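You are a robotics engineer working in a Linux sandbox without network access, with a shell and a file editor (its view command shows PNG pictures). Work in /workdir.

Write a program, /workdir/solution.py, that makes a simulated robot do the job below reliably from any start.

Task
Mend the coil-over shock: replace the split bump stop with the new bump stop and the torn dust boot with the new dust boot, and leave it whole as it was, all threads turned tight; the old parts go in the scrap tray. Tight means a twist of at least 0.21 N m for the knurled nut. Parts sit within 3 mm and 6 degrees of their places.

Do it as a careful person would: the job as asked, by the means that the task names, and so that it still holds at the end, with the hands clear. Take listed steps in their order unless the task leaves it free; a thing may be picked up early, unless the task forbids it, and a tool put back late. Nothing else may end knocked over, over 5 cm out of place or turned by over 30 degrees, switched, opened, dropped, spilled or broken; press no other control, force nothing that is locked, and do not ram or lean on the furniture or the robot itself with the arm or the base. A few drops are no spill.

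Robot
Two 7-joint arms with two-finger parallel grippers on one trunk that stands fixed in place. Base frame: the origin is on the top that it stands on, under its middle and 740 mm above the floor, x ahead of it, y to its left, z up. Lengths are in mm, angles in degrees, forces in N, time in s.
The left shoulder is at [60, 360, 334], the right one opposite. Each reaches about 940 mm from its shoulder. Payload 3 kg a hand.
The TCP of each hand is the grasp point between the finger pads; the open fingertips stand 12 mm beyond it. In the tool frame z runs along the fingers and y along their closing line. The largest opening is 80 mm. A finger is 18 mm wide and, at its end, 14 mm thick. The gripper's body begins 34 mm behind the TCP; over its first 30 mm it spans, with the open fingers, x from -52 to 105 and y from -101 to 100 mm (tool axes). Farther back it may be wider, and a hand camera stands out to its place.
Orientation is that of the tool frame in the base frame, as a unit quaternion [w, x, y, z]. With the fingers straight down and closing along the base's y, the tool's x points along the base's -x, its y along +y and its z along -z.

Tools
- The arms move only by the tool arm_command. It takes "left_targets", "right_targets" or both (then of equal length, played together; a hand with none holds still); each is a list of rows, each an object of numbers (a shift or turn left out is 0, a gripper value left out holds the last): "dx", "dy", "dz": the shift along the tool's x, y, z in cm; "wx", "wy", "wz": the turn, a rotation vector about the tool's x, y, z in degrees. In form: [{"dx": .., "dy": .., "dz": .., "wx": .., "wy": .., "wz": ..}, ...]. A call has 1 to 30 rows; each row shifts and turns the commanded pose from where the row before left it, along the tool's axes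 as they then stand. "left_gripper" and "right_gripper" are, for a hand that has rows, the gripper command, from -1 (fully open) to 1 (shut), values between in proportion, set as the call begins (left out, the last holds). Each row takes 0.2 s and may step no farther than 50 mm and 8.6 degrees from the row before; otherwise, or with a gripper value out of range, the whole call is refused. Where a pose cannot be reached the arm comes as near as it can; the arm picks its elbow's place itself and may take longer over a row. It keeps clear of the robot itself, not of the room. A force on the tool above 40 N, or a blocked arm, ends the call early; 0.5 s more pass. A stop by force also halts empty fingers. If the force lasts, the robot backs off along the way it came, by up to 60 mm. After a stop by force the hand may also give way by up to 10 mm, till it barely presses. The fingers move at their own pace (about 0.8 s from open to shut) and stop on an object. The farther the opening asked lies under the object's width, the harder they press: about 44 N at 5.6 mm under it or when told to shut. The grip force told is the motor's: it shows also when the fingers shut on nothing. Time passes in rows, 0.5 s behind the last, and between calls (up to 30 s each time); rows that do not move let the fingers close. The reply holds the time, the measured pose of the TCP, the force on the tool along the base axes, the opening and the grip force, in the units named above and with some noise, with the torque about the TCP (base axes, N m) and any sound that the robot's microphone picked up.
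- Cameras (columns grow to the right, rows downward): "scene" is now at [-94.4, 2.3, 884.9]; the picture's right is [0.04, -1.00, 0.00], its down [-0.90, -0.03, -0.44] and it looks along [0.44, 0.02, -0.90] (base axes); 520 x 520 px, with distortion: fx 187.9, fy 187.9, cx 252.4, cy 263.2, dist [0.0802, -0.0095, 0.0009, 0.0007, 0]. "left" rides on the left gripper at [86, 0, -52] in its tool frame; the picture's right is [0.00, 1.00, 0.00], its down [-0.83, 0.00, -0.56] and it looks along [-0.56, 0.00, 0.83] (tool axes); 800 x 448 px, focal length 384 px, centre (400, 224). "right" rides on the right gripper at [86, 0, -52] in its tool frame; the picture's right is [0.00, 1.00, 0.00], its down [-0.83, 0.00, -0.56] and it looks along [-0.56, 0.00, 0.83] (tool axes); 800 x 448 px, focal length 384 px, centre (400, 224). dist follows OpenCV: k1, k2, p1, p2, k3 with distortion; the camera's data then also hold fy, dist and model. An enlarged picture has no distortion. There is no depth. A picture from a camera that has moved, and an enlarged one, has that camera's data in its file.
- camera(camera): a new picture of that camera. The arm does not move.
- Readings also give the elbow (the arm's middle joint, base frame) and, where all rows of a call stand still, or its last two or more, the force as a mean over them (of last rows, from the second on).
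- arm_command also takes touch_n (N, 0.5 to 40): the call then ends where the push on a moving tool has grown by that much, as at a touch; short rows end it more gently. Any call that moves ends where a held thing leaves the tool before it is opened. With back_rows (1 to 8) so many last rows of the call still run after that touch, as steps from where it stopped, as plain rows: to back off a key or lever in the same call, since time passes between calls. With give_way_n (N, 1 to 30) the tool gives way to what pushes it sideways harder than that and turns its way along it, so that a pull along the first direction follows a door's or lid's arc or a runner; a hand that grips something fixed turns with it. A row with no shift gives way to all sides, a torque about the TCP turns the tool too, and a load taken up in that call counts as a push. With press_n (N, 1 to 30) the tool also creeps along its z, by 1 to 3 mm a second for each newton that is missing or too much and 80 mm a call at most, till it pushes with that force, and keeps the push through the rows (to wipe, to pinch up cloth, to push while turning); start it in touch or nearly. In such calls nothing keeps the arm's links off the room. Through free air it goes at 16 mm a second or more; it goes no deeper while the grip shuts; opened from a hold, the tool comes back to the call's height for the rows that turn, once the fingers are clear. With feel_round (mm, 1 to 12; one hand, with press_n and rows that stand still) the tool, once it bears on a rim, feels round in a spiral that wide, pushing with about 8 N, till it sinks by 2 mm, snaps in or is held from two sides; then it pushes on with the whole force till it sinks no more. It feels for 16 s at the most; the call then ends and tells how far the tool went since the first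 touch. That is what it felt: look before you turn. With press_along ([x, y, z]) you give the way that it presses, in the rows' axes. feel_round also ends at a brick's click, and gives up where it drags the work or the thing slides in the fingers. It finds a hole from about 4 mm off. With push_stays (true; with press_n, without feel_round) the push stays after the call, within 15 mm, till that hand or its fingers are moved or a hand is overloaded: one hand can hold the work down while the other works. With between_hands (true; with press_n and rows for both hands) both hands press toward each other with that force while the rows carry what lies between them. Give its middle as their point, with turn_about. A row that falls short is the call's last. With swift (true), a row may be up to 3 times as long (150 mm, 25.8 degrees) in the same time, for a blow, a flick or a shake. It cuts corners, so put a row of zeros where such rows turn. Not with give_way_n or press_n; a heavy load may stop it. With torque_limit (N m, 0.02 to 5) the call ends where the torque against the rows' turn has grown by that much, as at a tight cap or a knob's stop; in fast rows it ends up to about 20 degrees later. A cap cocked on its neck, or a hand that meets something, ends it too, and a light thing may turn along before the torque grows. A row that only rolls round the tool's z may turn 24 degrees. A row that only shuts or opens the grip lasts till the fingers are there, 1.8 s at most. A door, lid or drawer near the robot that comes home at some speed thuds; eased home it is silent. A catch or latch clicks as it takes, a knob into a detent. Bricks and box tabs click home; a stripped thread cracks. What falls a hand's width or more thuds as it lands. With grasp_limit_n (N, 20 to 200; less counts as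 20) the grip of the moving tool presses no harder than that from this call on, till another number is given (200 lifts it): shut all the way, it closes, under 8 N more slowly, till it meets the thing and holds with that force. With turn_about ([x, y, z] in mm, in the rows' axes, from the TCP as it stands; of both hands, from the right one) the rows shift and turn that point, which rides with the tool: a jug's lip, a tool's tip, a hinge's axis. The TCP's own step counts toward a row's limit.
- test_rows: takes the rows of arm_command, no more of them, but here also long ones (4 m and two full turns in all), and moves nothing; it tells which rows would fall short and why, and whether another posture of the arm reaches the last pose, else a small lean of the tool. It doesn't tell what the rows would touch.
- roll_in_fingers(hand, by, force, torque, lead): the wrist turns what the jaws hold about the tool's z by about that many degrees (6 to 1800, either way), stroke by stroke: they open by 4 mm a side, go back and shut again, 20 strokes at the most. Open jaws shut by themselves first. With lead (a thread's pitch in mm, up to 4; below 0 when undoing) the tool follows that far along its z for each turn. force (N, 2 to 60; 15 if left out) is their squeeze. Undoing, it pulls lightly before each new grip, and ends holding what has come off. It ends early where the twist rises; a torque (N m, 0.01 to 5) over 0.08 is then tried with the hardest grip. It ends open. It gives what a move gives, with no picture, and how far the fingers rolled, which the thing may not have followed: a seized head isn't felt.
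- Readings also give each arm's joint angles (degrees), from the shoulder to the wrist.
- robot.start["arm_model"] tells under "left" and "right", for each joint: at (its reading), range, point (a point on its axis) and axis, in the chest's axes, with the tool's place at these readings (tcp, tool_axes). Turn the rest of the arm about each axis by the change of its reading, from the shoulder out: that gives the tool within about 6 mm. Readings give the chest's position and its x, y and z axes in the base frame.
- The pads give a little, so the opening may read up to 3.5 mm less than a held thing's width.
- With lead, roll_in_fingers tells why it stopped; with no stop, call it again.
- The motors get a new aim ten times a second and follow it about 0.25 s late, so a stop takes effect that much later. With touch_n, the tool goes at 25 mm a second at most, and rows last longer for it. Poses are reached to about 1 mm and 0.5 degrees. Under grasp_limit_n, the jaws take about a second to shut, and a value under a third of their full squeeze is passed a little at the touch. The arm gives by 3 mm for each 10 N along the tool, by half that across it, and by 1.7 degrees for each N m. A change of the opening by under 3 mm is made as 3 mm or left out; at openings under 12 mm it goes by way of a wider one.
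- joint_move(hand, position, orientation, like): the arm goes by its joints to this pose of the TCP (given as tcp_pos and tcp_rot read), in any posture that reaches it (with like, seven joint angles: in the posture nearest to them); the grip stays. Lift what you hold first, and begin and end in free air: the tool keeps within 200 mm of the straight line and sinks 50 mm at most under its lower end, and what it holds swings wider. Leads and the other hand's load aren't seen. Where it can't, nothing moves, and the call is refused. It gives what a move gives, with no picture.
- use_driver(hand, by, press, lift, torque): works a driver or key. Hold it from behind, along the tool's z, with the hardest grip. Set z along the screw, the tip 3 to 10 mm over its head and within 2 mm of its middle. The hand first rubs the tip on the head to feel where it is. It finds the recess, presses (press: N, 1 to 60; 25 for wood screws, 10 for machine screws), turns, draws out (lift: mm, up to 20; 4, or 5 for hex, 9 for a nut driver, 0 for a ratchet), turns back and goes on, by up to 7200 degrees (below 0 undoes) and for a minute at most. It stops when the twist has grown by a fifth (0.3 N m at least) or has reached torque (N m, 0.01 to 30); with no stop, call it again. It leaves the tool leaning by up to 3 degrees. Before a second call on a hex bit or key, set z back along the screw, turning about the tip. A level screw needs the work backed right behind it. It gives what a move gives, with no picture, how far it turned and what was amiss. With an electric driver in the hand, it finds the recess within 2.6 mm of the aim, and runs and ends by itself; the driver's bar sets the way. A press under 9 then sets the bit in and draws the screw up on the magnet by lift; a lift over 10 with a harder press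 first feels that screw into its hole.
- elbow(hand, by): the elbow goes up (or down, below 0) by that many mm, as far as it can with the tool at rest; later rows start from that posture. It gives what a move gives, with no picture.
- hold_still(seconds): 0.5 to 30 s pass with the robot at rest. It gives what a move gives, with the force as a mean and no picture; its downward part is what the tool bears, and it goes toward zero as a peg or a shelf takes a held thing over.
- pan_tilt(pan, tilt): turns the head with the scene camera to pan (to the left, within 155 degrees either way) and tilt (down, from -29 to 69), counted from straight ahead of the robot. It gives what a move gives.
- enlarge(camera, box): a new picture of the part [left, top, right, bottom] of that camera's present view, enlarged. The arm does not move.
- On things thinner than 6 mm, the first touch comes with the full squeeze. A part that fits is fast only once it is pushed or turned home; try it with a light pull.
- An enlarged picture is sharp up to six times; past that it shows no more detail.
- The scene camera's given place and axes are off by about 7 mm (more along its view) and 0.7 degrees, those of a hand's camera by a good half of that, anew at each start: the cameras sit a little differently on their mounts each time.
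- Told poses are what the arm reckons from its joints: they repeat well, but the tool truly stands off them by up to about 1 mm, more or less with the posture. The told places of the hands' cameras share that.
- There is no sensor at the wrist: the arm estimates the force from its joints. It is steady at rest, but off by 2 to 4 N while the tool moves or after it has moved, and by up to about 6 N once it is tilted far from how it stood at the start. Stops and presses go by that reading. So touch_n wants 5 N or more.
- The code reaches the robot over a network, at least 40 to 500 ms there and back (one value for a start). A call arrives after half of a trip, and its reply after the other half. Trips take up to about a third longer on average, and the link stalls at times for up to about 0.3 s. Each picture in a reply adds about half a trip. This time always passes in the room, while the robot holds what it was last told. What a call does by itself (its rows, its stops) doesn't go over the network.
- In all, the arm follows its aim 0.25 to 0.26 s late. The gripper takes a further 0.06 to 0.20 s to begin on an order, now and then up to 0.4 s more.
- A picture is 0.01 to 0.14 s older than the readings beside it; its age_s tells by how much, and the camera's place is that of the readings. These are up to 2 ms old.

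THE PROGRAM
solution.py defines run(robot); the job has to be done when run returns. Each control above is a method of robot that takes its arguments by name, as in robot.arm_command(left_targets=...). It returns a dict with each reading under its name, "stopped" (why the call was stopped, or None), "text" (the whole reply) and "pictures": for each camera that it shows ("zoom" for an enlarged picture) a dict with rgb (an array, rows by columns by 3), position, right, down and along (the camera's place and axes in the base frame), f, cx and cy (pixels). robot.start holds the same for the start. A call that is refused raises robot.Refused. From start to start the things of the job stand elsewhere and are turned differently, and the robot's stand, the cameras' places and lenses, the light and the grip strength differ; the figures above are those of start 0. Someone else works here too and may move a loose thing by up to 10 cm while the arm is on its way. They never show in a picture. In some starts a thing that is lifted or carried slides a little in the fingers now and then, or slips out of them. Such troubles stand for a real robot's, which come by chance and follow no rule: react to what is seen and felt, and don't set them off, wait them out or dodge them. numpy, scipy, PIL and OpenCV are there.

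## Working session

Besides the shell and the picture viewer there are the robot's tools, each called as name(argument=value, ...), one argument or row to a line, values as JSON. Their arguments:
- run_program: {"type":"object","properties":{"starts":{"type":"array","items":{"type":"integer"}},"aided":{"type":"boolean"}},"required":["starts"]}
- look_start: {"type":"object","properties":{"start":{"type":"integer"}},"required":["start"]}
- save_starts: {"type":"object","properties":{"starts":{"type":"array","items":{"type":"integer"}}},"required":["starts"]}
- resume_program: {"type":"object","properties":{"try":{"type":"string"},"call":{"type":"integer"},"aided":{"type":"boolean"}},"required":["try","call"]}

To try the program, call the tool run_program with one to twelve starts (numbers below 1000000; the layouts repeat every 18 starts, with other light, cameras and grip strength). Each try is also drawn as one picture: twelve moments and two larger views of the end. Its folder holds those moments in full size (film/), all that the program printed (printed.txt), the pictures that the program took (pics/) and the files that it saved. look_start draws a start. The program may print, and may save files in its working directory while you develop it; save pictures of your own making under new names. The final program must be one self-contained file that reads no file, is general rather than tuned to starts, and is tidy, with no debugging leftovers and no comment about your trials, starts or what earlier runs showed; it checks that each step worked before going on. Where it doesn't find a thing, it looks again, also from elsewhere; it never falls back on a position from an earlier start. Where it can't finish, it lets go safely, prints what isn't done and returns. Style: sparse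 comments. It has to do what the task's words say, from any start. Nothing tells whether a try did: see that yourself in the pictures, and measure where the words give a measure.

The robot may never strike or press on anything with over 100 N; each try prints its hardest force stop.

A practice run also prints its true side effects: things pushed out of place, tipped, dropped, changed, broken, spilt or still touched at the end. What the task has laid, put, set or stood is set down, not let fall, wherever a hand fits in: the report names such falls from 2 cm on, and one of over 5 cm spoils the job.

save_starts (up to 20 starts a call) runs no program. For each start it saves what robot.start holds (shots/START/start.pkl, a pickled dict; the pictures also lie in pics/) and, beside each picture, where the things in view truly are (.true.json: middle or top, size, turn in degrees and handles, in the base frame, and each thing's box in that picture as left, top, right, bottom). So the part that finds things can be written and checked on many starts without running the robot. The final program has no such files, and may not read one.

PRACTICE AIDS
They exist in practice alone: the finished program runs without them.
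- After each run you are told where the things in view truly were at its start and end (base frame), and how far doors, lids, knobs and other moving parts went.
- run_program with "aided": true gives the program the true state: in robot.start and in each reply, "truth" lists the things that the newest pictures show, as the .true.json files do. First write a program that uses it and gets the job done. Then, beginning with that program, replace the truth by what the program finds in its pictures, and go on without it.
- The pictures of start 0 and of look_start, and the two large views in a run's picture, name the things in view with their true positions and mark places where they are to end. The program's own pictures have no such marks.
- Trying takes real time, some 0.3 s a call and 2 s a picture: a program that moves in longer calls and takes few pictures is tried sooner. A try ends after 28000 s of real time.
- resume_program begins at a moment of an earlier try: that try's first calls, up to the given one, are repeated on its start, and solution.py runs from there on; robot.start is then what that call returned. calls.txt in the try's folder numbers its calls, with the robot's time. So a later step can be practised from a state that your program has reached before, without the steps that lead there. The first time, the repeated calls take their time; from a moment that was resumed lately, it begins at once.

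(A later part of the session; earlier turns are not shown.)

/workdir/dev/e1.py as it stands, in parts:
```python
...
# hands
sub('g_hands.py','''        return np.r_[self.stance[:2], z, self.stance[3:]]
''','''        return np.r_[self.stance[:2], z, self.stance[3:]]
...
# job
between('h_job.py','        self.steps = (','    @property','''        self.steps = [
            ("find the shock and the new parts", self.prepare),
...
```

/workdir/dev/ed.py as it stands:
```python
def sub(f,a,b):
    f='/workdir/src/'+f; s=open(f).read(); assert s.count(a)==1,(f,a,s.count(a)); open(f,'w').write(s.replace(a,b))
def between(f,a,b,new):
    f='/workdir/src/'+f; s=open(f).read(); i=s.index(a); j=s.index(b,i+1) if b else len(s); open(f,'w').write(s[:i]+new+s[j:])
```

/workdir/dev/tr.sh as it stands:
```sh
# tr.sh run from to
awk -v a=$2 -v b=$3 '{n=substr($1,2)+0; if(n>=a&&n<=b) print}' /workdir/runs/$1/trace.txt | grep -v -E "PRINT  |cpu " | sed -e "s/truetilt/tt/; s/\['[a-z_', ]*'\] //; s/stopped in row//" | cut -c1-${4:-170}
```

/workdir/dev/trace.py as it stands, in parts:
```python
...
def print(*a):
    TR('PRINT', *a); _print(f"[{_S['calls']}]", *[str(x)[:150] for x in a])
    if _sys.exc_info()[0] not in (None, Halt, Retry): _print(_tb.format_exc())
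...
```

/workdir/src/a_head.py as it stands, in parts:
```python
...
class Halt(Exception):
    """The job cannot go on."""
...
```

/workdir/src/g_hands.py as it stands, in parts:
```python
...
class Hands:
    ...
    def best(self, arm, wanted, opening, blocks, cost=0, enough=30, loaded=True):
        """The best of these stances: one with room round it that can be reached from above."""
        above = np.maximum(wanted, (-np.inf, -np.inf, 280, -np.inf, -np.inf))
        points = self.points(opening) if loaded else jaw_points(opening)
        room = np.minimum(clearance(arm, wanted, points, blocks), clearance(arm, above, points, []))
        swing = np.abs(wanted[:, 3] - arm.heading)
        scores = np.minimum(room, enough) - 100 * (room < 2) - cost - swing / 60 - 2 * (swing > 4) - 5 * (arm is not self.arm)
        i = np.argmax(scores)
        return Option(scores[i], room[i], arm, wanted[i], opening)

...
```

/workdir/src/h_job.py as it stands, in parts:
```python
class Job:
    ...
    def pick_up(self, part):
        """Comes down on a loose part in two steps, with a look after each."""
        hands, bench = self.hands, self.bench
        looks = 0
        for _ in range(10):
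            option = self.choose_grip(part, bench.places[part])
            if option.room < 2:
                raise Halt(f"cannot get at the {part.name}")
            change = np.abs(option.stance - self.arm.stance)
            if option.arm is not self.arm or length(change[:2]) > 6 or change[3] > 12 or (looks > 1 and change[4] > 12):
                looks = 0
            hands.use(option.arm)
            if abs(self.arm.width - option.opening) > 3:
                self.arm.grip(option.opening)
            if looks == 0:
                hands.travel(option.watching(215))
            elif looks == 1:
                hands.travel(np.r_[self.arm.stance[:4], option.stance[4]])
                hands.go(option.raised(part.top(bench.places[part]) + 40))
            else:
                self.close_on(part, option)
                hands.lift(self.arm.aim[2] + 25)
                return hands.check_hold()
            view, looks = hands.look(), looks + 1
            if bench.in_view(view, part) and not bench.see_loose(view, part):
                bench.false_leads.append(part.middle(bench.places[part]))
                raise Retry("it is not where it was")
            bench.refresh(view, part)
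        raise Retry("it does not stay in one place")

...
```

resume_program(
  try="029_start12",
  call=112,
  aided=true,
)

```text
start 12: the program ran to its end; ended at 192 s after 8 calls; force stops 0; side effects: none; picture: runs/032_start12/film.png
truly, at the start (base frame, mm): new bump stop middle [293.0, -82.0, 13.0], turned 116.0 degrees; new dust boot middle [151.0, 28.0, 44.0], turned 71.0 degrees; coil spring middle [330.0, 100.0, 114.0], turned -90.0 degrees; spring top cap middle [330.0, 100.0, 169.0], turned -90.0 degrees; knurled nut middle [330.0, 100.0, 188.0], turned -90.0 degrees; torn dust boot middle [330.0, 100.0, 106.0], turned -90.0 degrees; w scrap top [387.0, 397.0, 4.0], turned -105.0 degrees; leaflet middle [603.0, -7.0, 133.0], turned -89.0 degrees
truly, at the end (base frame, mm): new bump stop middle [293.0, -82.0, 13.0], turned 116.0 degrees; new dust boot middle [151.0, 28.0, 44.0], turned 71.0 degrees; coil spring middle [330.0, 100.0, 114.0], turned -90.0 degrees; spring top cap middle [330.0, 100.0, 169.0], turned -90.0 degrees; knurled nut middle [324.0, 59.0, 18.0], turned -61.0 degrees; torn dust boot middle [330.0, 100.0, 106.0], turned -90.0 degrees; w scrap top [387.0, 397.0, 4.0], turned -105.0 degrees
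[2] Stopped: cannot get at the knurled nut. Not done: take off the knurled nut; draw the hands back
[7] calls 7 robot s 191.9 cpu s 3
```

```bash
cd /workdir; cut -c1-200 runs/032_start12/trace.txt | grep -v "cpu "
```

```text
[1 0s] ===== take off the knurled nut
[1 0s] find knurled nut
[2 0s]   see ['find'] knurled nut 0.66 OK at [324.4, 60.0, 16.0] tilt 180 err [0.4, 1.0, -2.0] truetilt 180
[2 0s] pick_up knurled nut
[2 0s]   choose_grip knurled nut left [324.41, 59.98, 23.46, -98.62, 58.0] room -5.28 open 52
[2 0s] PRINT Stopped: cannot get at the knurled nut. Not done: take off the knurled nut; draw the hands back
[2 0s] let_go 
```

```bash
cd /workdir/dev; python3 - <<'P'
from ed import *
sub('g_hands.py','''        scores = np.minimum(room, enough) - 100 * (room < 2) - cost - swing / 60 - 2 * (swing > 4) - 5 * (arm is not self.arm)
''','''        merit = np.minimum(np.minimum(room, enough), 20 * room - 60)
        scores = merit - cost - swing / 60 - 2 * (swing > 4) - 5 * (arm is not self.arm)
''')
sub('h_job.py','''            if option.room < 2:
                raise Halt(f"cannot get''','''            if option.room < 0:
                raise Halt(f"cannot get''')
sub('h_job.py','''            if option.room < 2:
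                raise Halt(f"there is no room''','''            if option.room < 0:
                raise Halt(f"there is no room''')
P
sh mk.sh resume 029_start12 112 1
```

```text
1695 solution.py
```

resume_program(
  try="029_start12",
  call=112,
  aided=true,
)

```text
start 12: the program ran to its end; ended at 233 s after 36 calls; force stops 0; side effects: none; picture: runs/033_start12/film.png
truly, at the start (base frame, mm): new bump stop middle [293.0, -82.0, 13.0], turned 116.0 degrees; new dust boot middle [151.0, 28.0, 44.0], turned 71.0 degrees; coil spring middle [330.0, 100.0, 114.0], turned -90.0 degrees; spring top cap middle [330.0, 100.0, 169.0], turned -90.0 degrees; knurled nut middle [330.0, 100.0, 188.0], turned -90.0 degrees; torn dust boot middle [330.0, 100.0, 106.0], turned -90.0 degrees; w scrap top [387.0, 397.0, 4.0], turned -105.0 degrees; leaflet middle [603.0, -7.0, 133.0], turned -89.0 degrees
truly, at the end (base frame, mm): new bump stop middle [293.0, -82.0, 13.0], turned 116.0 degrees; new dust boot middle [151.0, 28.0, 44.0], turned 71.0 degrees; coil spring middle [330.0, 100.0, 114.0], turned -90.0 degrees; spring top cap middle [330.0, 100.0, 169.0], turned -90.0 degrees; knurled nut middle [357.0, -162.0, 8.0], turned 152.0 degrees; torn dust boot middle [330.0, 100.0, 106.0], turned -90.0 degrees; w scrap top [387.0, 397.0, 4.0], turned -105.0 degrees
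[35] Done: the shock has its new bump stop and dust boot, and the old ones are in the scrap tray.
[35] calls 35 robot s 232.5 cpu s 10
```

```bash
cd /workdir; cut -c1-200 runs/033_start12/trace.txt | grep -v "cpu "
```

```text
[1 0s] ===== take off the knurled nut
[1 0s] find knurled nut
[2 0s]   see ['find'] knurled nut 0.66 OK at [324.4, 60.0, 16.0] tilt 180 err [0.4, 1.0, -2.0] truetilt 180
[2 0s] pick_up knurled nut
[2 0s]   choose_grip knurled nut left [324.6, 52.35, 23.46, -88.62, 58.0] room 1.37 open 41
[5 190s]   see ['pick_up'] knurled nut 0.73 OK at [323.3, 60.3, 16.0] tilt 0 err [-0.7, 1.3, -2.0] truetilt 180
[5 190s]   see ['pick_up'] new dust boot 0.7 OK at [150.2, 29.5, 43.4] tilt 0 err [-0.8, 1.5, -0.6] truetilt 0
[5 190s]   choose_grip knurled nut left [323.52, 52.66, 23.46, -88.7, 58.0] room 1.6 open 41
[8 195s]   see ['pick_up'] knurled nut 0.58 OK at [323.2, 61.0, 16.0] tilt 180 err [-0.8, 2.0, -2.0] truetilt 180
[8 195s]   choose_grip knurled nut left [323.38, 53.34, 23.46, -88.66, 58.0] room 0.92 open 41
[12 201s]   hold knurled nut w 29.6 [-5.4, -0.38, 10.0] lean -121.71 at [323.0, 59.6, 13.9] tilt 180 err [-1.0, 0.6, -4.1] truetilt 180
[14 203s]   hold knurled nut w 29.6 [-8.29, -0.04, 13.06] lean -121.37 at [323.0, 60.1, 35.0] tilt 179 err [-0.0, 1.1, -8.0] truetilt 180
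[14 203s] set_down knurled nut
[14 203s]   choose_grip new dust boot left [150.21, 29.53, 72.89, -39.74, 43.0] room 32.04 open 66
[14 203s]   choose_grip new bump stop left [291.2, -82.08, 19.0, -87.4, 42.0] room 79.5 open 54
[14 203s]   choose_spot knurled nut left [360.75, -166.26, 22.03, -9.27, -30.0] room 35.12 open 41
[18 210s]   hold knurled nut w 28.9 [-5.4, 0.99, 9.35] lean -73.38 at [366.2, -166.7, 122.4] tilt 73 err [0.2, 1.3, 0.4] truetilt 74
[24 216s]   hold knurled nut w 28.9 [-7.07, 0.7, 10.05] lean -73.87 at [371.6, -167.8, 34.7] tilt 44 err [1.6, 1.2, 0.7] truetilt 44
[31 223s]   see ['set_aside', 'set_down'] knurled nut 0.66 OK at [356.7, -160.7, 8.0] tilt 0 err [-0.3, 1.3, -0.0] truetilt 0
[35 232s] PRINT Done: the shock has its new bump stop and dust boot, and the old ones are in the scrap tray.
```

```bash
cd /workdir/dev; sh mk.sh dev
```

```text
1670 solution.py
```

run_program(
  starts=[24,28,19,20,21,22,25,26,29,30,33,34],
  aided=true,
)

```text
start 24: the program ran to its end; ended at 864 s after 436 calls; force stops 0; side effects: none; picture: runs/034_start24/film.png
truly, at the start (base frame, mm): new bump stop middle [416.0, -87.0, 13.0], turned 127.0 degrees; new dust boot middle [303.0, -270.0, 44.0], turned -110.0 degrees; coil spring middle [330.0, 0.0, 114.0], turned -90.0 degrees; spring top cap middle [330.0, 0.0, 169.0], turned -90.0 degrees; knurled nut middle [330.0, 0.0, 188.0], turned -90.0 degrees; torn dust boot middle [330.0, 0.0, 106.0], turned -90.0 degrees; w scrap top [241.0, 262.0, 4.0], turned -91.0 degrees; leaflet middle [596.0, -250.0, 133.0], turned -86.0 degrees
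truly, at the end (base frame, mm): new dust boot middle [330.0, 0.0, 106.0], turned -106.0 degrees; coil spring middle [331.0, 0.0, 114.0], turned -92.0 degrees; spring top cap middle [330.0, 0.0, 168.0], turned -93.0 degrees; knurled nut middle [330.0, 0.0, 187.0], turned -58.0 degrees; split bump stop middle [264.0, 235.0, 17.0], turned -93.0 degrees; torn dust boot middle [211.0, 303.0, 48.0], turned -83.0 degrees; w scrap top [241.0, 262.0, 4.0], turned -91.0 degrees
[436] Done: the shock has its new bump stop and dust boot, and the old ones are in the scrap tray.
[436] calls 436 robot s 852.8 cpu s 51

start 28: the program ran to its end; ended at 526 s after 342 calls; force stops 0; side effects: w strut stop old is still touched; picture: runs/034_start28/film.png
truly, at the start (base frame, mm): new bump stop middle [322.0, -408.0, 13.0], turned 90.0 degrees; new dust boot middle [311.0, -123.0, 44.0], turned 152.0 degrees; coil spring middle [330.0, 0.0, 114.0], turned -90.0 degrees; spring top cap middle [330.0, 0.0, 169.0], turned -90.0 degrees; knurled nut middle [330.0, 0.0, 188.0], turned -90.0 degrees; torn dust boot middle [330.0, 0.0, 106.0], turned -90.0 degrees; w scrap top [256.0, 235.0, 4.0], turned -60.0 degrees; leaflet middle [536.0, -269.0, 133.0], turned -102.0 degrees
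truly, at the end (base frame, mm): new dust boot middle [311.0, -123.0, 44.0], turned 152.0 degrees; coil spring middle [481.0, 239.0, 49.0], turned -93.0 degrees; spring top cap middle [480.0, 91.0, 11.0], turned -90.0 degrees; knurled nut middle [181.0, -1.0, 8.0], turned -135.0 degrees; split bump stop middle [165.0, 61.0, 185.0], turned -19.0 degrees; w scrap top [256.0, 235.0, 4.0], turned -60.0 degrees; scrap tray middle [256.0, 235.0, 18.0], turned -60.0 degrees
[221] Trying again to put the split bump stop in the scrap tray: the hand fell short
[231] Trying again to put the split bump stop in the scrap tray: the hand fell short
[241] Trying again to put the split bump stop in the scrap tray: the hand fell short
[251] Trying again to put the split bump stop in the scrap tray: the hand fell short
[261] Trying again to put the split bump stop in the scrap tray: the hand fell short
[271] Trying again to put the split bump stop in the scrap tray: the hand fell short
[281] Trying again to put the split bump stop in the scrap tray: the hand fell short
[291] Trying again to put the split bump stop in the scrap tray: the hand fell short
[301] Trying again to put the split bump stop in the scrap tray: the hand fell short
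[311] Stopped: too many attempts to put the split bump stop in the scrap tray. Not done: put the split bump stop in the scrap tray; fit the new bump stop; fit the new dust boot; fit the coil spring; fit the spring top cap; screw the knurle
[324] While letting go: the hand fell short
[333] While letting go: the hand fell short
[342] While letting go: the hand fell short
[342] calls 342 robot s 526.4 cpu s 85

start 19: the program ran to its end; ended at 701 s after 438 calls; force stops 0; side effects: none; picture: runs/034_start19/film.png
truly, at the start (base frame, mm): new bump stop middle [264.0, -68.0, 13.0], turned 19.0 degrees; new dust boot middle [314.0, -150.0, 44.0], turned -133.0 degrees; coil spring middle [330.0, 50.0, 114.0], turned -90.0 degrees; spring top cap middle [330.0, 50.0, 169.0], turned -90.0 degrees; knurled nut middle [330.0, 50.0, 188.0], turned -90.0 degrees; torn dust boot middle [330.0, 50.0, 106.0], turned -90.0 degrees; w scrap top [348.0, 247.0, 4.0], turned -110.0 degrees; leaflet middle [599.0, -57.0, 133.0], turned -94.0 degrees
truly, at the end (base frame, mm): new dust boot middle [330.0, 50.0, 106.0], turned -108.0 degrees; coil spring middle [330.0, 50.0, 114.0], turned -90.0 degrees; spring top cap middle [330.0, 50.0, 168.0], turned -90.0 degrees; knurled nut middle [330.0, 50.0, 187.0], turned -93.0 degrees; split bump stop middle [367.0, 299.0, 17.0], turned 114.0 degrees; torn dust boot middle [361.0, 199.0, 48.0], turned -54.0 degrees; w scrap top [348.0, 247.0, 4.0], turned -110.0 degrees
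[438] Done: the shock has its new bump stop and dust boot, and the old ones are in the scrap tray.
[438] calls 438 robot s 692.8 cpu s 53

start 20: the program ran to its end; ended at 596 s after 422 calls; force stops 0; side effects: none; picture: runs/034_start20/film.png
truly, at the start (base frame, mm): new bump stop middle [294.0, -158.0, 13.0], turned -107.0 degrees; new dust boot middle [258.0, -394.0, 44.0], turned 56.0 degrees; coil spring middle [230.0, -50.0, 114.0], turned -90.0 degrees; spring top cap middle [230.0, -50.0, 169.0], turned -90.0 degrees; knurled nut middle [230.0, -50.0, 188.0], turned -90.0 degrees; w scrap top [327.0, 198.0, 4.0], turned -57.0 degrees; leaflet middle [469.0, -224.0, 133.0], turned -83.0 degrees
truly, at the end (base frame, mm): new bump stop middle [154.0, 55.0, 13.0], turned -98.0 degrees; new dust boot middle [258.0, -394.0, 44.0], turned 56.0 degrees; coil spring middle [185.0, -185.0, 49.0], turned -120.0 degrees; spring top cap middle [332.0, 34.0, 11.0], turned -98.0 degrees; knurled nut middle [243.0, -273.0, 8.0], turned -85.0 degrees; split bump stop middle [348.0, 210.0, 17.0], turned -82.0 degrees; torn dust boot middle [279.0, 215.0, 48.0], turned -93.0 degrees; w scrap top [327.0, 199.0, 4.0], turned -57.0 degrees
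[129]    [129] heard: thud
[130] Trying again to take off the spring top cap: it slipped out of the fingers
[262] Trying again to fit the new bump stop: the hand fell short
[280] Trying again to fit the new bump stop: the hand fell short
[298] Trying again to fit the new bump stop: the hand fell short
[316] Trying again to fit the new bump stop: the hand fell short
[334] Trying again to fit the new bump stop: the hand fell short
[352] Trying again to fit the new bump stop: the hand fell short
[367] Trying again to fit the new bump stop: the hand fell short
[382] Trying again to fit the new bump stop: the hand fell short
[400] Trying again to fit the new bump stop: the hand fell short
[418] Stopped: too many attempts to fit the new bump stop. Not done: fit the new bump stop; fit the new dust boot; fit the coil spring; fit the spring top cap; screw the knurled nut tight; look into the scrap tray; chec
[422] calls 422 robot s 595.6 cpu s 68

start 21: the program ran to its end; ended at 831 s after 547 calls; force stops 0; side effects: none; picture: runs/034_start21/film.png
truly, at the start (base frame, mm): new bump stop middle [277.0, -269.0, 13.0], turned -158.0 degrees; new dust boot middle [132.0, -65.0, 44.0], turned -141.0 degrees; coil spring middle [330.0, 0.0, 114.0], turned -90.0 degrees; spring top cap middle [330.0, 0.0, 169.0], turned -90.0 degrees; knurled nut middle [330.0, 0.0, 188.0], turned -90.0 degrees; torn dust boot middle [330.0, 0.0, 106.0], turned -90.0 degrees; w scrap top [296.0, 263.0, 4.0], turned -102.0 degrees; leaflet middle [587.0, -244.0, 133.0], turned -84.0 degrees; scrap tray middle [296.0, 263.0, 18.0], turned -102.0 degrees
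truly, at the end (base frame, mm): new dust boot middle [330.0, 0.0, 106.0], turned -144.0 degrees; coil spring middle [330.0, 1.0, 114.0], turned -89.0 degrees; spring top cap middle [330.0, 0.0, 168.0], turned -91.0 degrees; knurled nut middle [330.0, 0.0, 187.0], turned -83.0 degrees; split bump stop middle [320.0, 258.0, 17.0], turned -118.0 degrees; torn dust boot middle [256.0, 231.0, 48.0], turned -90.0 degrees
[467] Trying again to look into the scrap tray: could not find the scrap tray
[476] Trying again to look into the scrap tray: could not find the scrap tray
[486] Trying again to look into the scrap tray: could not find the scrap tray
[495] Trying again to look into the scrap tray: could not find the scrap tray
[504] Trying again to look into the scrap tray: could not find the scrap tray
[513] Trying again to look into the scrap tray: could not find the scrap tray
[522] Trying again to look into the scrap tray: could not find the scrap tray
[532] Trying again to look into the scrap tray: could not find the scrap tray
[547] Done: the shock has its new bump stop and dust boot, and the old ones are in the scrap tray.
[547] calls 547 robot s 825.1 cpu s 195

start 22: the program ran to its end; ended at 680 s after 410 calls; force stops 0; side effects: w strut spring is still touched; picture: runs/034_start22/film.png
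truly, at the start (base frame, mm): new bump stop middle [457.0, 63.0, 13.0], turned 19.0 degrees; new dust boot middle [278.0, -192.0, 44.0], turned -31.0 degrees; coil spring middle [330.0, 0.0, 114.0], turned -90.0 degrees; spring top cap middle [330.0, 0.0, 169.0], turned -90.0 degrees; knurled nut middle [330.0, 0.0, 188.0], turned -90.0 degrees; torn dust boot middle [330.0, 0.0, 106.0], turned -90.0 degrees; w scrap top [433.0, 284.0, 4.0], turned -120.0 degrees; leaflet middle [601.0, -142.0, 133.0], turned -90.0 degrees
truly, at the end (base frame, mm): new bump stop middle [457.0, 63.0, 13.0], turned 19.0 degrees; new dust boot middle [290.0, -152.0, 44.0], turned -43.0 degrees; coil spring middle [375.0, -255.0, 49.0], turned 162.0 degrees; spring top cap middle [151.0, -119.0, 11.0], turned -32.0 degrees; knurled nut middle [182.0, 2.0, 8.0], turned -118.0 degrees; torn dust boot middle [330.0, 0.0, 106.0], turned -91.0 degrees; w scrap top [429.0, 287.0, 4.0], turned -122.0 degrees; leaflet middle [601.0, -142.0, 133.0], turned -90.0 degrees
[161]    [161] heard: thud
[164] Trying again to take off the coil spring: it slipped out of the fingers
[278] Trying again to take off the coil spring: something is in the way
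[290] Trying again to take off the coil spring: something is in the way
[302] Trying again to take off the coil spring: something is in the way
[314] Trying again to take off the coil spring: something is in the way
[326] Trying again to take off the coil spring: something is in the way
[338] Trying again to take off the coil spring: something is in the way
[350] Trying again to take off the coil spring: something is in the way
[362] Trying again to take off the coil spring: something is in the way
[374] Stopped: too many attempts to take off the coil spring. Not done: take off the coil spring; put the torn dust boot in the scrap tray; put the split bump stop in the scrap tray; fit the new bump stop; fit the new dust
[386] While letting go: something is in the way
[398] While letting go: something is in the way
[410] While letting go: something is in the way
[410] calls 410 robot s 679.6 cpu s 156

start 25: the program ran to its end; ended at 724 s after 510 calls; force stops 0; side effects: w strut nut is still touched; picture: runs/034_start25/film.png
truly, at the start (base frame, mm): new bump stop middle [295.0, -267.0, 13.0], turned 86.0 degrees; new dust boot middle [376.0, -211.0, 44.0], turned -62.0 degrees; coil spring middle [330.0, 0.0, 114.0], turned -90.0 degrees; spring top cap middle [330.0, 0.0, 169.0], turned -90.0 degrees; knurled nut middle [330.0, 0.0, 188.0], turned -90.0 degrees; torn dust boot middle [330.0, 0.0, 106.0], turned -90.0 degrees; w scrap top [450.0, 291.0, 4.0], turned -130.0 degrees; leaflet middle [603.0, -178.0, 133.0], turned -92.0 degrees
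truly, at the end (base frame, mm): knurled nut middle [185.0, -48.0, 139.0], turned -26.0 degrees; w scrap top [449.0, 291.0, 4.0], turned -130.0 degrees; leaflet middle [603.0, -178.0, 133.0], turned -92.0 degrees; scrap tray middle [449.0, 291.0, 18.0], turned -130.0 degrees
[156] Trying again to take off the coil spring: it slipped out of the fingers
[173] Trying again to take off the coil spring: the fingers did not close on it
[179] Trying again to take off the coil spring: it is not where it was
[376] Trying again to screw the knurled nut tight: it slipped out of the fingers
[400] Trying again to screw the knurled nut tight: the hand fell short
[410] Trying again to screw the knurled nut tight: the hand fell short
[420] Trying again to screw the knurled nut tight: the hand fell short
[430] Trying again to screw the knurled nut tight: the hand fell short
[440] Trying again to screw the knurled nut tight: the hand fell short
[450] Trying again to screw the knurled nut tight: the hand fell short
[460] Trying again to screw the knurled nut tight: the hand fell short
[470] Trying again to screw the knurled nut tight: the hand fell short
[480] Stopped: too many attempts to screw the knurled nut tight. Not done: screw the knurled nut tight; look into the scrap tray; check that the torn dust boot is in the scrap tray; check that the split bump stop is in the sc
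[490] While letting go: the hand fell short
[500] While letting go: the hand fell short
[510] While letting go: the hand fell short
[510] calls 510 robot s 724.0 cpu s 112

start 26: the program ran to its end; ended at 742 s after 446 calls; force stops 1, the hardest at 72 N; side effects: none; picture: runs/034_start26/film.png
truly, at the start (base frame, mm): new bump stop middle [426.0, -296.0, 13.0], turned -108.0 degrees; new dust boot middle [376.0, -146.0, 44.0], turned 48.0 degrees; coil spring middle [330.0, 0.0, 114.0], turned -90.0 degrees; spring top cap middle [330.0, 0.0, 169.0], turned -90.0 degrees; knurled nut middle [330.0, 0.0, 188.0], turned -90.0 degrees; torn dust boot middle [330.0, 0.0, 106.0], turned -90.0 degrees; w scrap top [362.0, 304.0, 4.0], turned -108.0 degrees; leaflet middle [586.0, -95.0, 133.0], turned -93.0 degrees; scrap tray middle [362.0, 304.0, 18.0], turned -108.0 degrees
truly, at the end (base frame, mm): new dust boot middle [330.0, 0.0, 106.0], turned 45.0 degrees; coil spring middle [331.0, -1.0, 114.0], turned -91.0 degrees; spring top cap middle [330.0, 0.0, 168.0], turned -91.0 degrees; knurled nut middle [330.0, 0.0, 187.0], turned -52.0 degrees; split bump stop middle [344.0, 251.0, 17.0], turned -76.0 degrees; torn dust boot middle [407.0, 333.0, 48.0], turned -91.0 degrees; w scrap top [362.0, 304.0, 4.0], turned -108.0 degrees
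[446] Done: the shock has its new bump stop and dust boot, and the old ones are in the scrap tray.
[446] calls 446 robot s 734.1 cpu s 60

start 29: the program ran to its end; ended at 884 s after 547 calls; force stops 0; side effects: none; picture: runs/034_start29/film.png
truly, at the start (base frame, mm): new bump stop middle [426.0, 144.0, 13.0], turned -11.0 degrees; new dust boot middle [329.0, -145.0, 44.0], turned -166.0 degrees; coil spring middle [330.0, 100.0, 114.0], turned -90.0 degrees; spring top cap middle [330.0, 100.0, 169.0], turned -90.0 degrees; knurled nut middle [330.0, 100.0, 188.0], turned -90.0 degrees; torn dust boot middle [330.0, 100.0, 106.0], turned -90.0 degrees; w scrap top [343.0, 288.0, 4.0], turned -98.0 degrees; leaflet middle [573.0, -95.0, 133.0], turned -87.0 degrees
truly, at the end (base frame, mm): new dust boot middle [330.0, 100.0, 106.0], turned -167.0 degrees; coil spring middle [329.0, 100.0, 114.0], turned -89.0 degrees; spring top cap middle [329.0, 101.0, 168.0], turned -91.0 degrees; knurled nut middle [330.0, 100.0, 187.0], turned -83.0 degrees; split bump stop middle [367.0, 285.0, 17.0], turned -59.0 degrees; torn dust boot middle [316.0, 327.0, 48.0], turned -72.0 degrees; w scrap top [343.0, 289.0, 4.0], turned -99.0 degrees
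[464] Trying again to look into the scrap tray: could not find the scrap tray
[473] Trying again to look into the scrap tray: could not find the scrap tray
[482] Trying again to look into the scrap tray: could not find the scrap tray
[491] Trying again to look into the scrap tray: could not find the scrap tray
[500] Trying again to look into the scrap tray: could not find the scrap tray
[509] Trying again to look into the scrap tray: could not find the scrap tray
[518] Trying again to look into the scrap tray: could not find the scrap tray
[527] Trying again to look into the scrap tray: could not find the scrap tray
[536] Trying again to look into the scrap tray: could not find the scrap tray
[545] Stopped: too many attempts to look into the scrap tray. Not done: look into the scrap tray; check that the torn dust boot is in the scrap tray; check that the split bump stop is in the scrap tray; draw the hands back
[547] calls 547 robot s 884.1 cpu s 241

start 30: the program ran to its end; ended at 1029 s after 607 calls; force stops 1, the hardest at 40 N; side effects: none; picture: runs/034_start30/film.png
truly, at the start (base frame, mm): new bump stop middle [293.0, -82.0, 13.0], turned 116.0 degrees; new dust boot middle [151.0, 28.0, 44.0], turned 71.0 degrees; coil spring middle [330.0, 100.0, 114.0], turned -90.0 degrees; spring top cap middle [330.0, 100.0, 169.0], turned -90.0 degrees; knurled nut middle [330.0, 100.0, 188.0], turned -90.0 degrees; torn dust boot middle [330.0, 100.0, 106.0], turned -90.0 degrees; w scrap top [387.0, 397.0, 4.0], turned -105.0 degrees; leaflet middle [603.0, -7.0, 133.0], turned -89.0 degrees
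truly, at the end (base frame, mm): new dust boot middle [330.0, 100.0, 106.0], turned 65.0 degrees; coil spring middle [329.0, 99.0, 114.0], turned -90.0 degrees; spring top cap middle [330.0, 100.0, 168.0], turned -91.0 degrees; knurled nut middle [330.0, 100.0, 187.0], turned -111.0 degrees; split bump stop middle [372.0, 344.0, 17.0], turned -65.0 degrees; torn dust boot middle [424.0, 431.0, 48.0], turned -53.0 degrees; w scrap top [387.0, 398.0, 4.0], turned -105.0 degrees
[414] Trying again to screw the knurled nut tight: it is not on the rod
[425] Trying again to screw the knurled nut tight: it is not where it was
[607] Done: the shock has its new bump stop and dust boot, and the old ones are in the scrap tray.
[607] calls 607 robot s 1021.1 cpu s 78

start 33: the program ran to its end; ended at 783 s after 448 calls; force stops 0; side effects: none; picture: runs/034_start33/film.png
truly, at the start (base frame, mm): new bump stop middle [248.0, -112.0, 13.0], turned -60.0 degrees; new dust boot middle [464.0, 35.0, 44.0], turned -88.0 degrees; coil spring middle [280.0, 0.0, 114.0], turned -90.0 degrees; spring top cap middle [280.0, 0.0, 169.0], turned -90.0 degrees; knurled nut middle [280.0, 0.0, 188.0], turned -90.0 degrees; torn dust boot middle [280.0, 0.0, 106.0], turned -90.0 degrees; w scrap top [191.0, 193.0, 4.0], turned -118.0 degrees; leaflet middle [551.0, -252.0, 133.0], turned -89.0 degrees
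truly, at the end (base frame, mm): new dust boot middle [280.0, 0.0, 106.0], turned -81.0 degrees; coil spring middle [280.0, -1.0, 114.0], turned -90.0 degrees; spring top cap middle [281.0, 0.0, 168.0], turned -89.0 degrees; knurled nut middle [280.0, 0.0, 187.0], turned -50.0 degrees; split bump stop middle [231.0, 172.0, 17.0], turned -134.0 degrees; torn dust boot middle [186.0, 236.0, 48.0], turned -89.0 degrees; w scrap top [191.0, 194.0, 4.0], turned -118.0 degrees
[448] Done: the shock has its new bump stop and dust boot, and the old ones are in the scrap tray.
[448] calls 448 robot s 774.0 cpu s 51

start 34: the program ran to its end; ended at 599 s after 339 calls; force stops 0; side effects: none; picture: runs/034_start34/film.png
truly, at the start (base frame, mm): new bump stop middle [343.0, -176.0, 13.0], turned 133.0 degrees; new dust boot middle [207.0, -240.0, 44.0], turned 157.0 degrees; coil spring middle [280.0, -150.0, 114.0], turned -90.0 degrees; spring top cap middle [280.0, -150.0, 169.0], turned -90.0 degrees; knurled nut middle [280.0, -150.0, 188.0], turned -90.0 degrees; torn dust boot middle [280.0, -150.0, 106.0], turned -90.0 degrees; w scrap top [175.0, 139.0, 4.0], turned -83.0 degrees; leaflet middle [528.0, -373.0, 133.0], turned -99.0 degrees
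truly, at the end (base frame, mm): new bump stop middle [343.0, -176.0, 13.0], turned 133.0 degrees; new dust boot middle [207.0, -240.0, 44.0], turned 157.0 degrees; coil spring middle [399.0, 119.0, 49.0], turned -88.0 degrees; spring top cap middle [475.0, -30.0, 11.0], turned -77.0 degrees; knurled nut middle [354.0, 0.0, 8.0], turned 55.0 degrees; split bump stop middle [385.0, 239.0, 13.0], turned 6.0 degrees; torn dust boot middle [209.0, 100.0, 48.0], turned -92.0 degrees; w scrap top [176.0, 140.0, 4.0], turned -83.0 degrees; leaflet middle [528.0, -373.0, 133.0], turned -99.0 degrees
[233] Trying again to put the split bump stop in the scrap tray: the hand fell short
[243] Trying again to put the split bump stop in the scrap tray: the hand fell short
[254] Trying again to put the split bump stop in the scrap tray: the hand fell short
[264] Trying again to put the split bump stop in the scrap tray: the hand fell short
[274] Trying again to put the split bump stop in the scrap tray: the hand fell short
[284] Trying again to put the split bump stop in the scrap tray: the hand fell short
[294] Trying again to put the split bump stop in the scrap tray: the hand fell short
[304] Trying again to put the split bump stop in the scrap tray: the hand fell short
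[314] Trying again to put the split bump stop in the scrap tray: the hand fell short
[324] Stopped: too many attempts to put the split bump stop in the scrap tray. Not done: put the split bump stop in the scrap tray; fit the new bump stop; fit the new dust boot; fit the coil spring; fit the spring top cap; screw the knurle
[339] calls 339 robot s 598.8 cpu s 111
```

```bash
cd /workdir; cat > dev/lf.py <<'P'
import json,sys,numpy as np
run=sys.argv[1]; a,b=int(sys.argv[2]),int(sys.argv[3])
for l in open(f'/workdir/runs/{run}/log.jsonl'):
    d=json.loads(l)
    if not a<=d['call']<=b or d['kind']=='pic' or d['name'] in('camera','enlarge'): continue
    if any('targets' in k for k in d['args']): h='right' if 'right_targets' in d['args'] else 'left'
    print(d['call'],d['where'][-28:],h[0],d[h+'_tcp_pos'],[round(x) for x in d[h+'_joint angles']],d[h+'_contact_force'],(d['stopped'] or '')[:200],[t[:150] for t in d['text'] if not t.startswith('stopped')] if len(sys.argv)>4 else '')
P
sh dev/tr.sh 034_start28 205 222 220; python3 dev/lf.py 034_start28 210 222 t
```

```text
[209 321s]   hold split bump stop w 29.4 [0.65, 0.54, -0.55] lean 41.98 at [328.5, 0.3, 129.7] tilt 0 err [-1.5, 0.3, 4.7] tt 0
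[211 325s]   hold split bump stop w 30.7 [-2.26, 0.56, 1.99] lean 42.25 at [329.4, 0.3, 218.7] tilt 0 err [-0.6, 0.3, 0.7] tt 0
[211 325s] set_down split bump stop
[211 325s]   choose_tray_spot split bump stop right [236.38, 225.37, 22.65, 213.25, 29.57] room 9.7 open 43
[221 345s] PRINT Trying again to put the split bump stop in the scrap tray: the hand fell short
[222 347s] ===== put the split bump stop in the scrap tray
[222 347s] set_down split bump stop
[222 347s]   choose_tray_spot split bump stop right [236.38, 225.37, 22.65, 213.25, 29.57] room 9.7 open 43
210 take_off/lift/move r [329.2, -0.3, 221.7] [22, 14, 23, 119, 16, 85, 26] [1.6, 2.0, -0.9]  []
212 crap/set_down/travel/go/move r [328.8, -1.2, 383.6] [20, 4, 23, 107, 20, 106, 30] [-0.4, 1.6, 0.8]  []
213 crap/set_down/travel/go/move r [237.0, 224.9, 383.6] [31, -1, 45, 119, -29, 43, -119] [1.1, -2.9, -0.9]  []
214 crap/set_down/travel/go/move r [236.9, 225.5, 342.2] [32, 3, 45, 121, -35, 40, -113] [1.0, -1.7, 1.0]  []
215 crap/set_down/travel/go/move r [237.1, 225.5, 342.5] [32, 3, 45, 121, -35, 40, -113] [1.0, -1.5, 1.0]  []
216 crap/set_down/travel/go/move r [237.1, 225.5, 342.5] [32, 3, 45, 121, -35, 40, -113] [1.0, -1.7, 1.0]  []
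217 crap/set_down/travel/go/move r [237.1, 225.4, 342.5] [32, 3, 45, 121, -35, 40, -113] [1.0, -1.7, 0.9]  []
218 crap/set_down/travel/go/move r [237.1, 225.4, 342.5] [32, 3, 45, 121, -35, 40, -113] [1.0, -1.6, 1.0]  []
219 crap/set_down/travel/go/move r [237.1, 225.4, 342.5] [32, 3, 45, 121, -35, 40, -113] [0.9, -1.7, 0.9]  []
220 crap/set_down/travel/go/move r [237.1, 225.4, 342.5] [32, 3, 45, 121, -35, 40, -113] [0.9, -1.7, 1.0]  []
221 crap/set_down/travel/go/move r [237.1, 225.5, 342.5] [32, 3, 45, 121, -35, 40, -113] [1.0, -1.8, 1.0]  []
222 back_off/move r [237.3, 225.4, 342.4] [-2, 13, 82, 120, -49, 46, -105] [0.0, -1.2, -0.9]  []
```

```bash
cd /workdir; grep -E "^ *21[3-5]" runs/034_start28/calls.txt | cut -c1-400; for x in "20 245 263" "25 392 401" "34 222 234"; do set -- $x; echo "=== $1"; sh dev/tr.sh 034_start$1 $2 $3 200 | grep -E "choose|PRINT|use"; python3 dev/lf.py 034_start$1 $2 $3 t | awk '{k=$4 $5 $6; if(substr(k,1,4)!=p || NR<8) print; p=substr(k,1,4)}' | cut -c1-220; done
```

```text
213 336.7 s arm_command
214 337.8 s arm_command
215 338.9 s hold_still
=== 20
[249 409s]   choose_grip new bump stop right [155.02, 54.96, 18.87, 87.12, 42.0] room 29.8 open 54
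[254 417s]   choose_grip new bump stop right [154.58, 55.0, 18.98, 87.18, 42.0] room 30.14 open 54
[262 426s] PRINT Trying again to fit the new bump stop: the hand fell short
246 et_aside/set_down/lower/move r [154.7, 54.9, 14.3] [49, 26, 22, 149, -8, 7, 99] [0.6, 0.5, -0.2]  []
247 _aside/set_down/release/grip r [154.7, 54.8, 14.2] [49, 26, 22, 149, -8, 7, 99] [0.6, 0.4, -0.1]  []
248 p/set_aside/set_down/go/move r [154.7, 55.0, 81.7] [37, 14, 36, 152, 2, 16, 94] [0.9, 0.6, -0.6]  []
250 pick_up/grip r [154.5, 55.3, 81.8] [38, 14, 36, 152, 1, 17, 94] [1.6, 1.0, -0.9]  []
251 pick_up/travel/go/move r [153.9, 55.3, 168.6] [32, -6, 45, 151, 23, 33, 81] [0.4, 2.2, -1.7]  []
252 pick_up/travel/go/move r [155.3, 55.6, 213.6] [38, 18, 42, 118, -12, 90, 5] [-0.8, 3.4, -1.0]  []
253 pick_up/travel/go/move r [155.4, 55.6, 213.7] [38, 18, 42, 118, -11, 90, 5] [-0.9, 3.6, -1.0]  []
=== 25
[400 614s] PRINT Trying again to screw the knurled nut tight: the hand fell short
392 side/set_down/travel/go/move l [194.7, -13.9, 140.5] [96, -4, -26, 158, -6, 24, -156] [1.3, 1.0, -2.7]  []
393 side/set_down/travel/go/move l [185.4, -48.1, 139.8] [98, 15, -16, 132, -24, 66, -28] [0.6, 2.5, -0.8]  []
394 side/set_down/travel/go/move l [185.5, -48.0, 139.6] [98, 15, -16, 132, -24, 66, -28] [0.6, 2.2, -0.8]  []
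395 side/set_down/travel/go/move l [185.5, -48.0, 139.6] [98, 15, -16, 132, -24, 66, -28] [0.5, 2.1, -0.8]  []
396 side/set_down/travel/go/move l [185.5, -48.0, 139.6] [98, 15, -16, 132, -24, 66, -28] [0.7, 2.2, -0.8]  []
397 side/set_down/travel/go/move l [185.5, -48.0, 139.5] [98, 15, -16, 132, -24, 66, -28] [0.6, 2.3, -0.7]  []
398 side/set_down/travel/go/move l [185.5, -48.0, 139.6] [98, 15, -16, 132, -24, 66, -28] [0.6, 2.1, -0.8]  []
=== 34
[223 402s]   choose_tray_spot split bump stop right [171.19, 165.59, 25.42, 67.96, 16.95] room 11.53 open 43
[233 421s] PRINT Trying again to put the split bump stop in the scrap tray: the hand fell short
[234 422s]   choose_tray_spot split bump stop right [171.19, 165.59, 25.42, 67.96, 16.95] room 11.53 open 43
222 take_off/lift/move r [280.7, -149.9, 222.1] [20, -8, 15, 144, 15, 84, 13] [-1.1, 2.0, -1.7]  []
224 crap/set_down/travel/go/move r [280.7, -150.2, 386.7] [19, -20, 13, 130, 16, 109, 16] [-2.0, 1.6, -3.3]  []
225 crap/set_down/travel/go/move r [170.6, 166.2, 385.9] [42, 9, 38, 99, -2, 90, 12] [0.0, 0.8, -1.2]  []
226 crap/set_down/travel/go/move r [170.9, 165.6, 270.5] [43, 14, 37, 111, -5, 75, 14] [0.1, 0.5, 0.5]  []
227 crap/set_down/travel/go/move r [170.9, 165.6, 270.6] [43, 14, 37, 110, -5, 75, 14] [-0.1, 0.7, 0.4]  []
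228 crap/set_down/travel/go/move r [170.9, 165.6, 270.6] [43, 14, 37, 110, -5, 75, 14] [-0.1, 0.6, 0.4]  []
229 crap/set_down/travel/go/move r [170.9, 165.6, 270.6] [43, 14, 37, 110, -5, 75, 14] [0.1, 0.6, 0.5]  []
```

```bash
cd /workdir; python3 dev/lf.py 034_start20 254 262 t | cut -c1-200; sh dev/tr.sh 034_start20 236 250 200; sh dev/tr.sh 034_start25 366 400 200;  python3 dev/lf.py 034_start25 386 394 t | cut -c1-200
```

```text
255 pick_up/go/move r [155.3, 55.5, 212.7] [38, 18, 42, 118, -12, 90, 5] [-0.4, 1.3, 0.5]  []
256 pick_up/go/move r [155.3, 55.5, 212.8] [38, 18, 42, 118, -12, 90, 5] [-0.4, 1.3, 0.6]  []
257 pick_up/go/move r [155.3, 55.5, 212.8] [38, 18, 42, 118, -12, 90, 5] [-0.4, 1.2, 0.5]  []
258 pick_up/go/move r [155.3, 55.5, 212.8] [38, 18, 42, 118, -12, 90, 5] [-0.3, 1.2, 0.6]  []
259 pick_up/go/move r [155.3, 55.5, 212.8] [38, 18, 42, 118, -12, 90, 5] [-0.4, 1.3, 0.6]  []
260 pick_up/go/move r [155.3, 55.5, 212.8] [38, 18, 42, 118, -12, 90, 5] [-0.4, 1.3, 0.5]  []
261 pick_up/go/move r [155.3, 55.5, 212.8] [38, 18, 42, 118, -12, 90, 5] [-0.4, 1.4, 0.5]  []
262 pick_up/go/move r [155.3, 55.5, 212.8] [38, 18, 42, 118, -12, 90, 5] [-0.5, 1.3, 0.5]  []
[237 392s]   hold new bump stop w 26.6 [-0.99, 0.36, 2.01] lean 8.5 at [295.2, -158.5, 36.9] tilt 0 err [1.2, -0.5, -1.1] tt 0
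[237 392s] put_on new bump stop
[237 392s] set_down new bump stop
[237 392s]   choose_grip new dust boot right [258.58, -393.79, 72.88, -29.63, 43.0] room 23.1 open 66
[237 392s]   choose_grip knurled nut left [243.74, -272.68, 13.5, -98.81, 0.0] room 12.85 open 52
[237 392s]   choose_grip spring top cap left [332.8, 33.19, 18.4, -90.15, 0.0] room 14.49 open 79.5
[237 392s]   choose_grip coil spring left [186.1, -185.39, 96.7, -76.99, 0.0] room 30.19 open 80
[237 392s]   choose_spot new bump stop right [154.87, 55.2, 15.14, -22.95, 8.5] room 23.3 open 43
[242 402s]   hold new bump stop w 26.6 [-3.4, 0.56, 3.26] lean 8.59 at [157.0, 54.7, 120.4] tilt 0 err [4.0, -0.3, -2.6] tt 0
[243 402s]   see split bump stop 0.67 OK at [347.9, 210.6, 17.0] tilt 0 err [-0.1, 0.6, -0.0] tt 0
[245 404s]   hold new bump stop w 26.6 [-1.29, -0.04, 1.71] lean 8.48 at [155.7, 54.9, 36.9] tilt 0 err [1.7, -0.1, -1.1] tt 0
[249 409s]   see new bump stop 0.66 OK at [155.0, 55.0, 12.9] tilt 0 err [1.0, -0.0, -0.1] tt 0
[249 409s] pick_up new bump stop
[249 409s]   choose_grip new bump stop right [155.02, 54.96, 18.87, 87.12, 42.0] room 29.8 open 54
[366 562s]   see knurled nut 0.73 OK at [181.2, 1.8, 8.0] tilt 0 err [0.2, 0.8, -0.0] tt 0
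[366 562s]   choose_grip knurled nut left [181.2, 1.78, 13.5, -141.32, 0.0] room 35.02 open 52
[368 564s]   see knurled nut 0.59 OK at [180.7, 1.3, 8.0] tilt 0 err [-0.3, 0.3, 0.0] tt 0
[368 564s]   choose_grip knurled nut left [180.71, 1.3, 13.51, -141.41, 0.0] room 35.12 open 52
[372 568s]   hold knurled nut w 29.7 [3.11, -0.51, 3.88] lean -0.28 at [182.0, 3.8, 9.8] tilt 0 err [2.0, 1.8, 1.8] tt 0
[374 570s]   hold knurled nut w 29.7 [0.3, -0.59, 5.82] lean 0.21 at [180.1, 2.5, 32.5] tilt 0 err [0.1, -0.5, -0.5] tt 0
[374 570s] screw_on knurled nut
[375 572s] stop:  3 (left hand): the held thing left the tool; the comman | screw_on/line_up/travel/go/move
[376 572s] PRINT Trying again to screw the knurled nut tight: it slipped out of the fingers
[378 578s] ===== screw the knurled nut tight
[378 578s] find knurled nut
[379 578s]   see knurled nut 0.49 OK at [190.9, -9.6, 13.3] tilt 47 err [-3.1, 3.4, -1.7] tt 90
[379 578s] pick_up knurled nut
[379 578s]   choose_grip knurled nut left [192.36, -10.68, 15.01, -215.97, 2.0] room 36.15 open 52
[381 586s]   see knurled nut 0.6 OK at [193.8, -12.5, 14.5] tilt 89 err [-0.2, 0.5, -0.5] tt 90
[381 586s]   choose_grip knurled nut left [195.24, -14.49, 14.49, -230.57, 2.0] room 20.7 open 52
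[383 590s]   see knurled nut 0.62 OK at [193.9, -11.8, 13.6] tilt 89 err [-0.1, 1.2, -1.4] tt 90
[383 590s]   choose_grip knurled nut left [195.33, -13.81, 13.62, -230.52, 2.0] room 21.11 open 52
[385 592s]   see knurled nut 0.55 OK at [193.7, -11.8, 14.4] tilt 89 err [-0.3, 1.2, -0.6] tt 90
[385 592s]   choose_grip knurled nut left [195.16, -13.9, 14.42, -230.54, 2.0] room 21.17 open 52
[389 599s]   hold knurled nut w 29.0 [0.52, -0.69, -1.42] lean 91.37 at [195.7, -14.2, 16.0] tilt 89 err [1.7, -1.2, 1.0] tt 90
[391 601s]   hold knurled nut w 29.0 [-1.29, -0.69, -0.13] lean 91.35 at [194.2, -12.3, 39.0] tilt 89 err [0.2, -0.3, -0.0] tt 90
[391 601s] screw_on knurled nut
[391 601s] set_down knurled nut
[391 601s]   choose_spot knurled nut left [181.22, -58.75, 15.97, -93.99, 50.0] room 27.94 open 41
[400 614s] PRINT Trying again to screw the knurled nut tight: the hand fell short
386 pick_up/close_on/go/move l [194.8, -14.2, 49.1] [89, 16, -14, 156, 21, 8, -175] [0.8, 2.6, 0.0]  []
387 pick_up/close_on/lower/move l [195.0, -14.4, 14.9] [82, 22, -5, 153, 25, 3, -179] [1.2, 1.7, -0.7]  []
388 pick_up/close_on/grasp/grip l [194.9, -14.3, 14.6] [81, 22, -5, 153, 25, 3, -179] [0.4, 0.7, -1.3]  []
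390 pick_up/lift/move l [194.5, -13.7, 38.9] [86, 18, -11, 155, 21, 6, -176] [1.3, 2.4, -1.1]  []
392 side/set_down/travel/go/move l [194.7, -13.9, 140.5] [96, -4, -26, 158, -6, 24, -156] [1.3, 1.0, -2.7]  []
393 side/set_down/travel/go/move l [185.4, -48.1, 139.8] [98, 15, -16, 132, -24, 66, -28] [0.6, 2.5, -0.8]  []
394 side/set_down/travel/go/move l [185.5, -48.0, 139.6] [98, 15, -16, 132, -24, 66, -28] [0.6, 2.2, -0.8]  []
```

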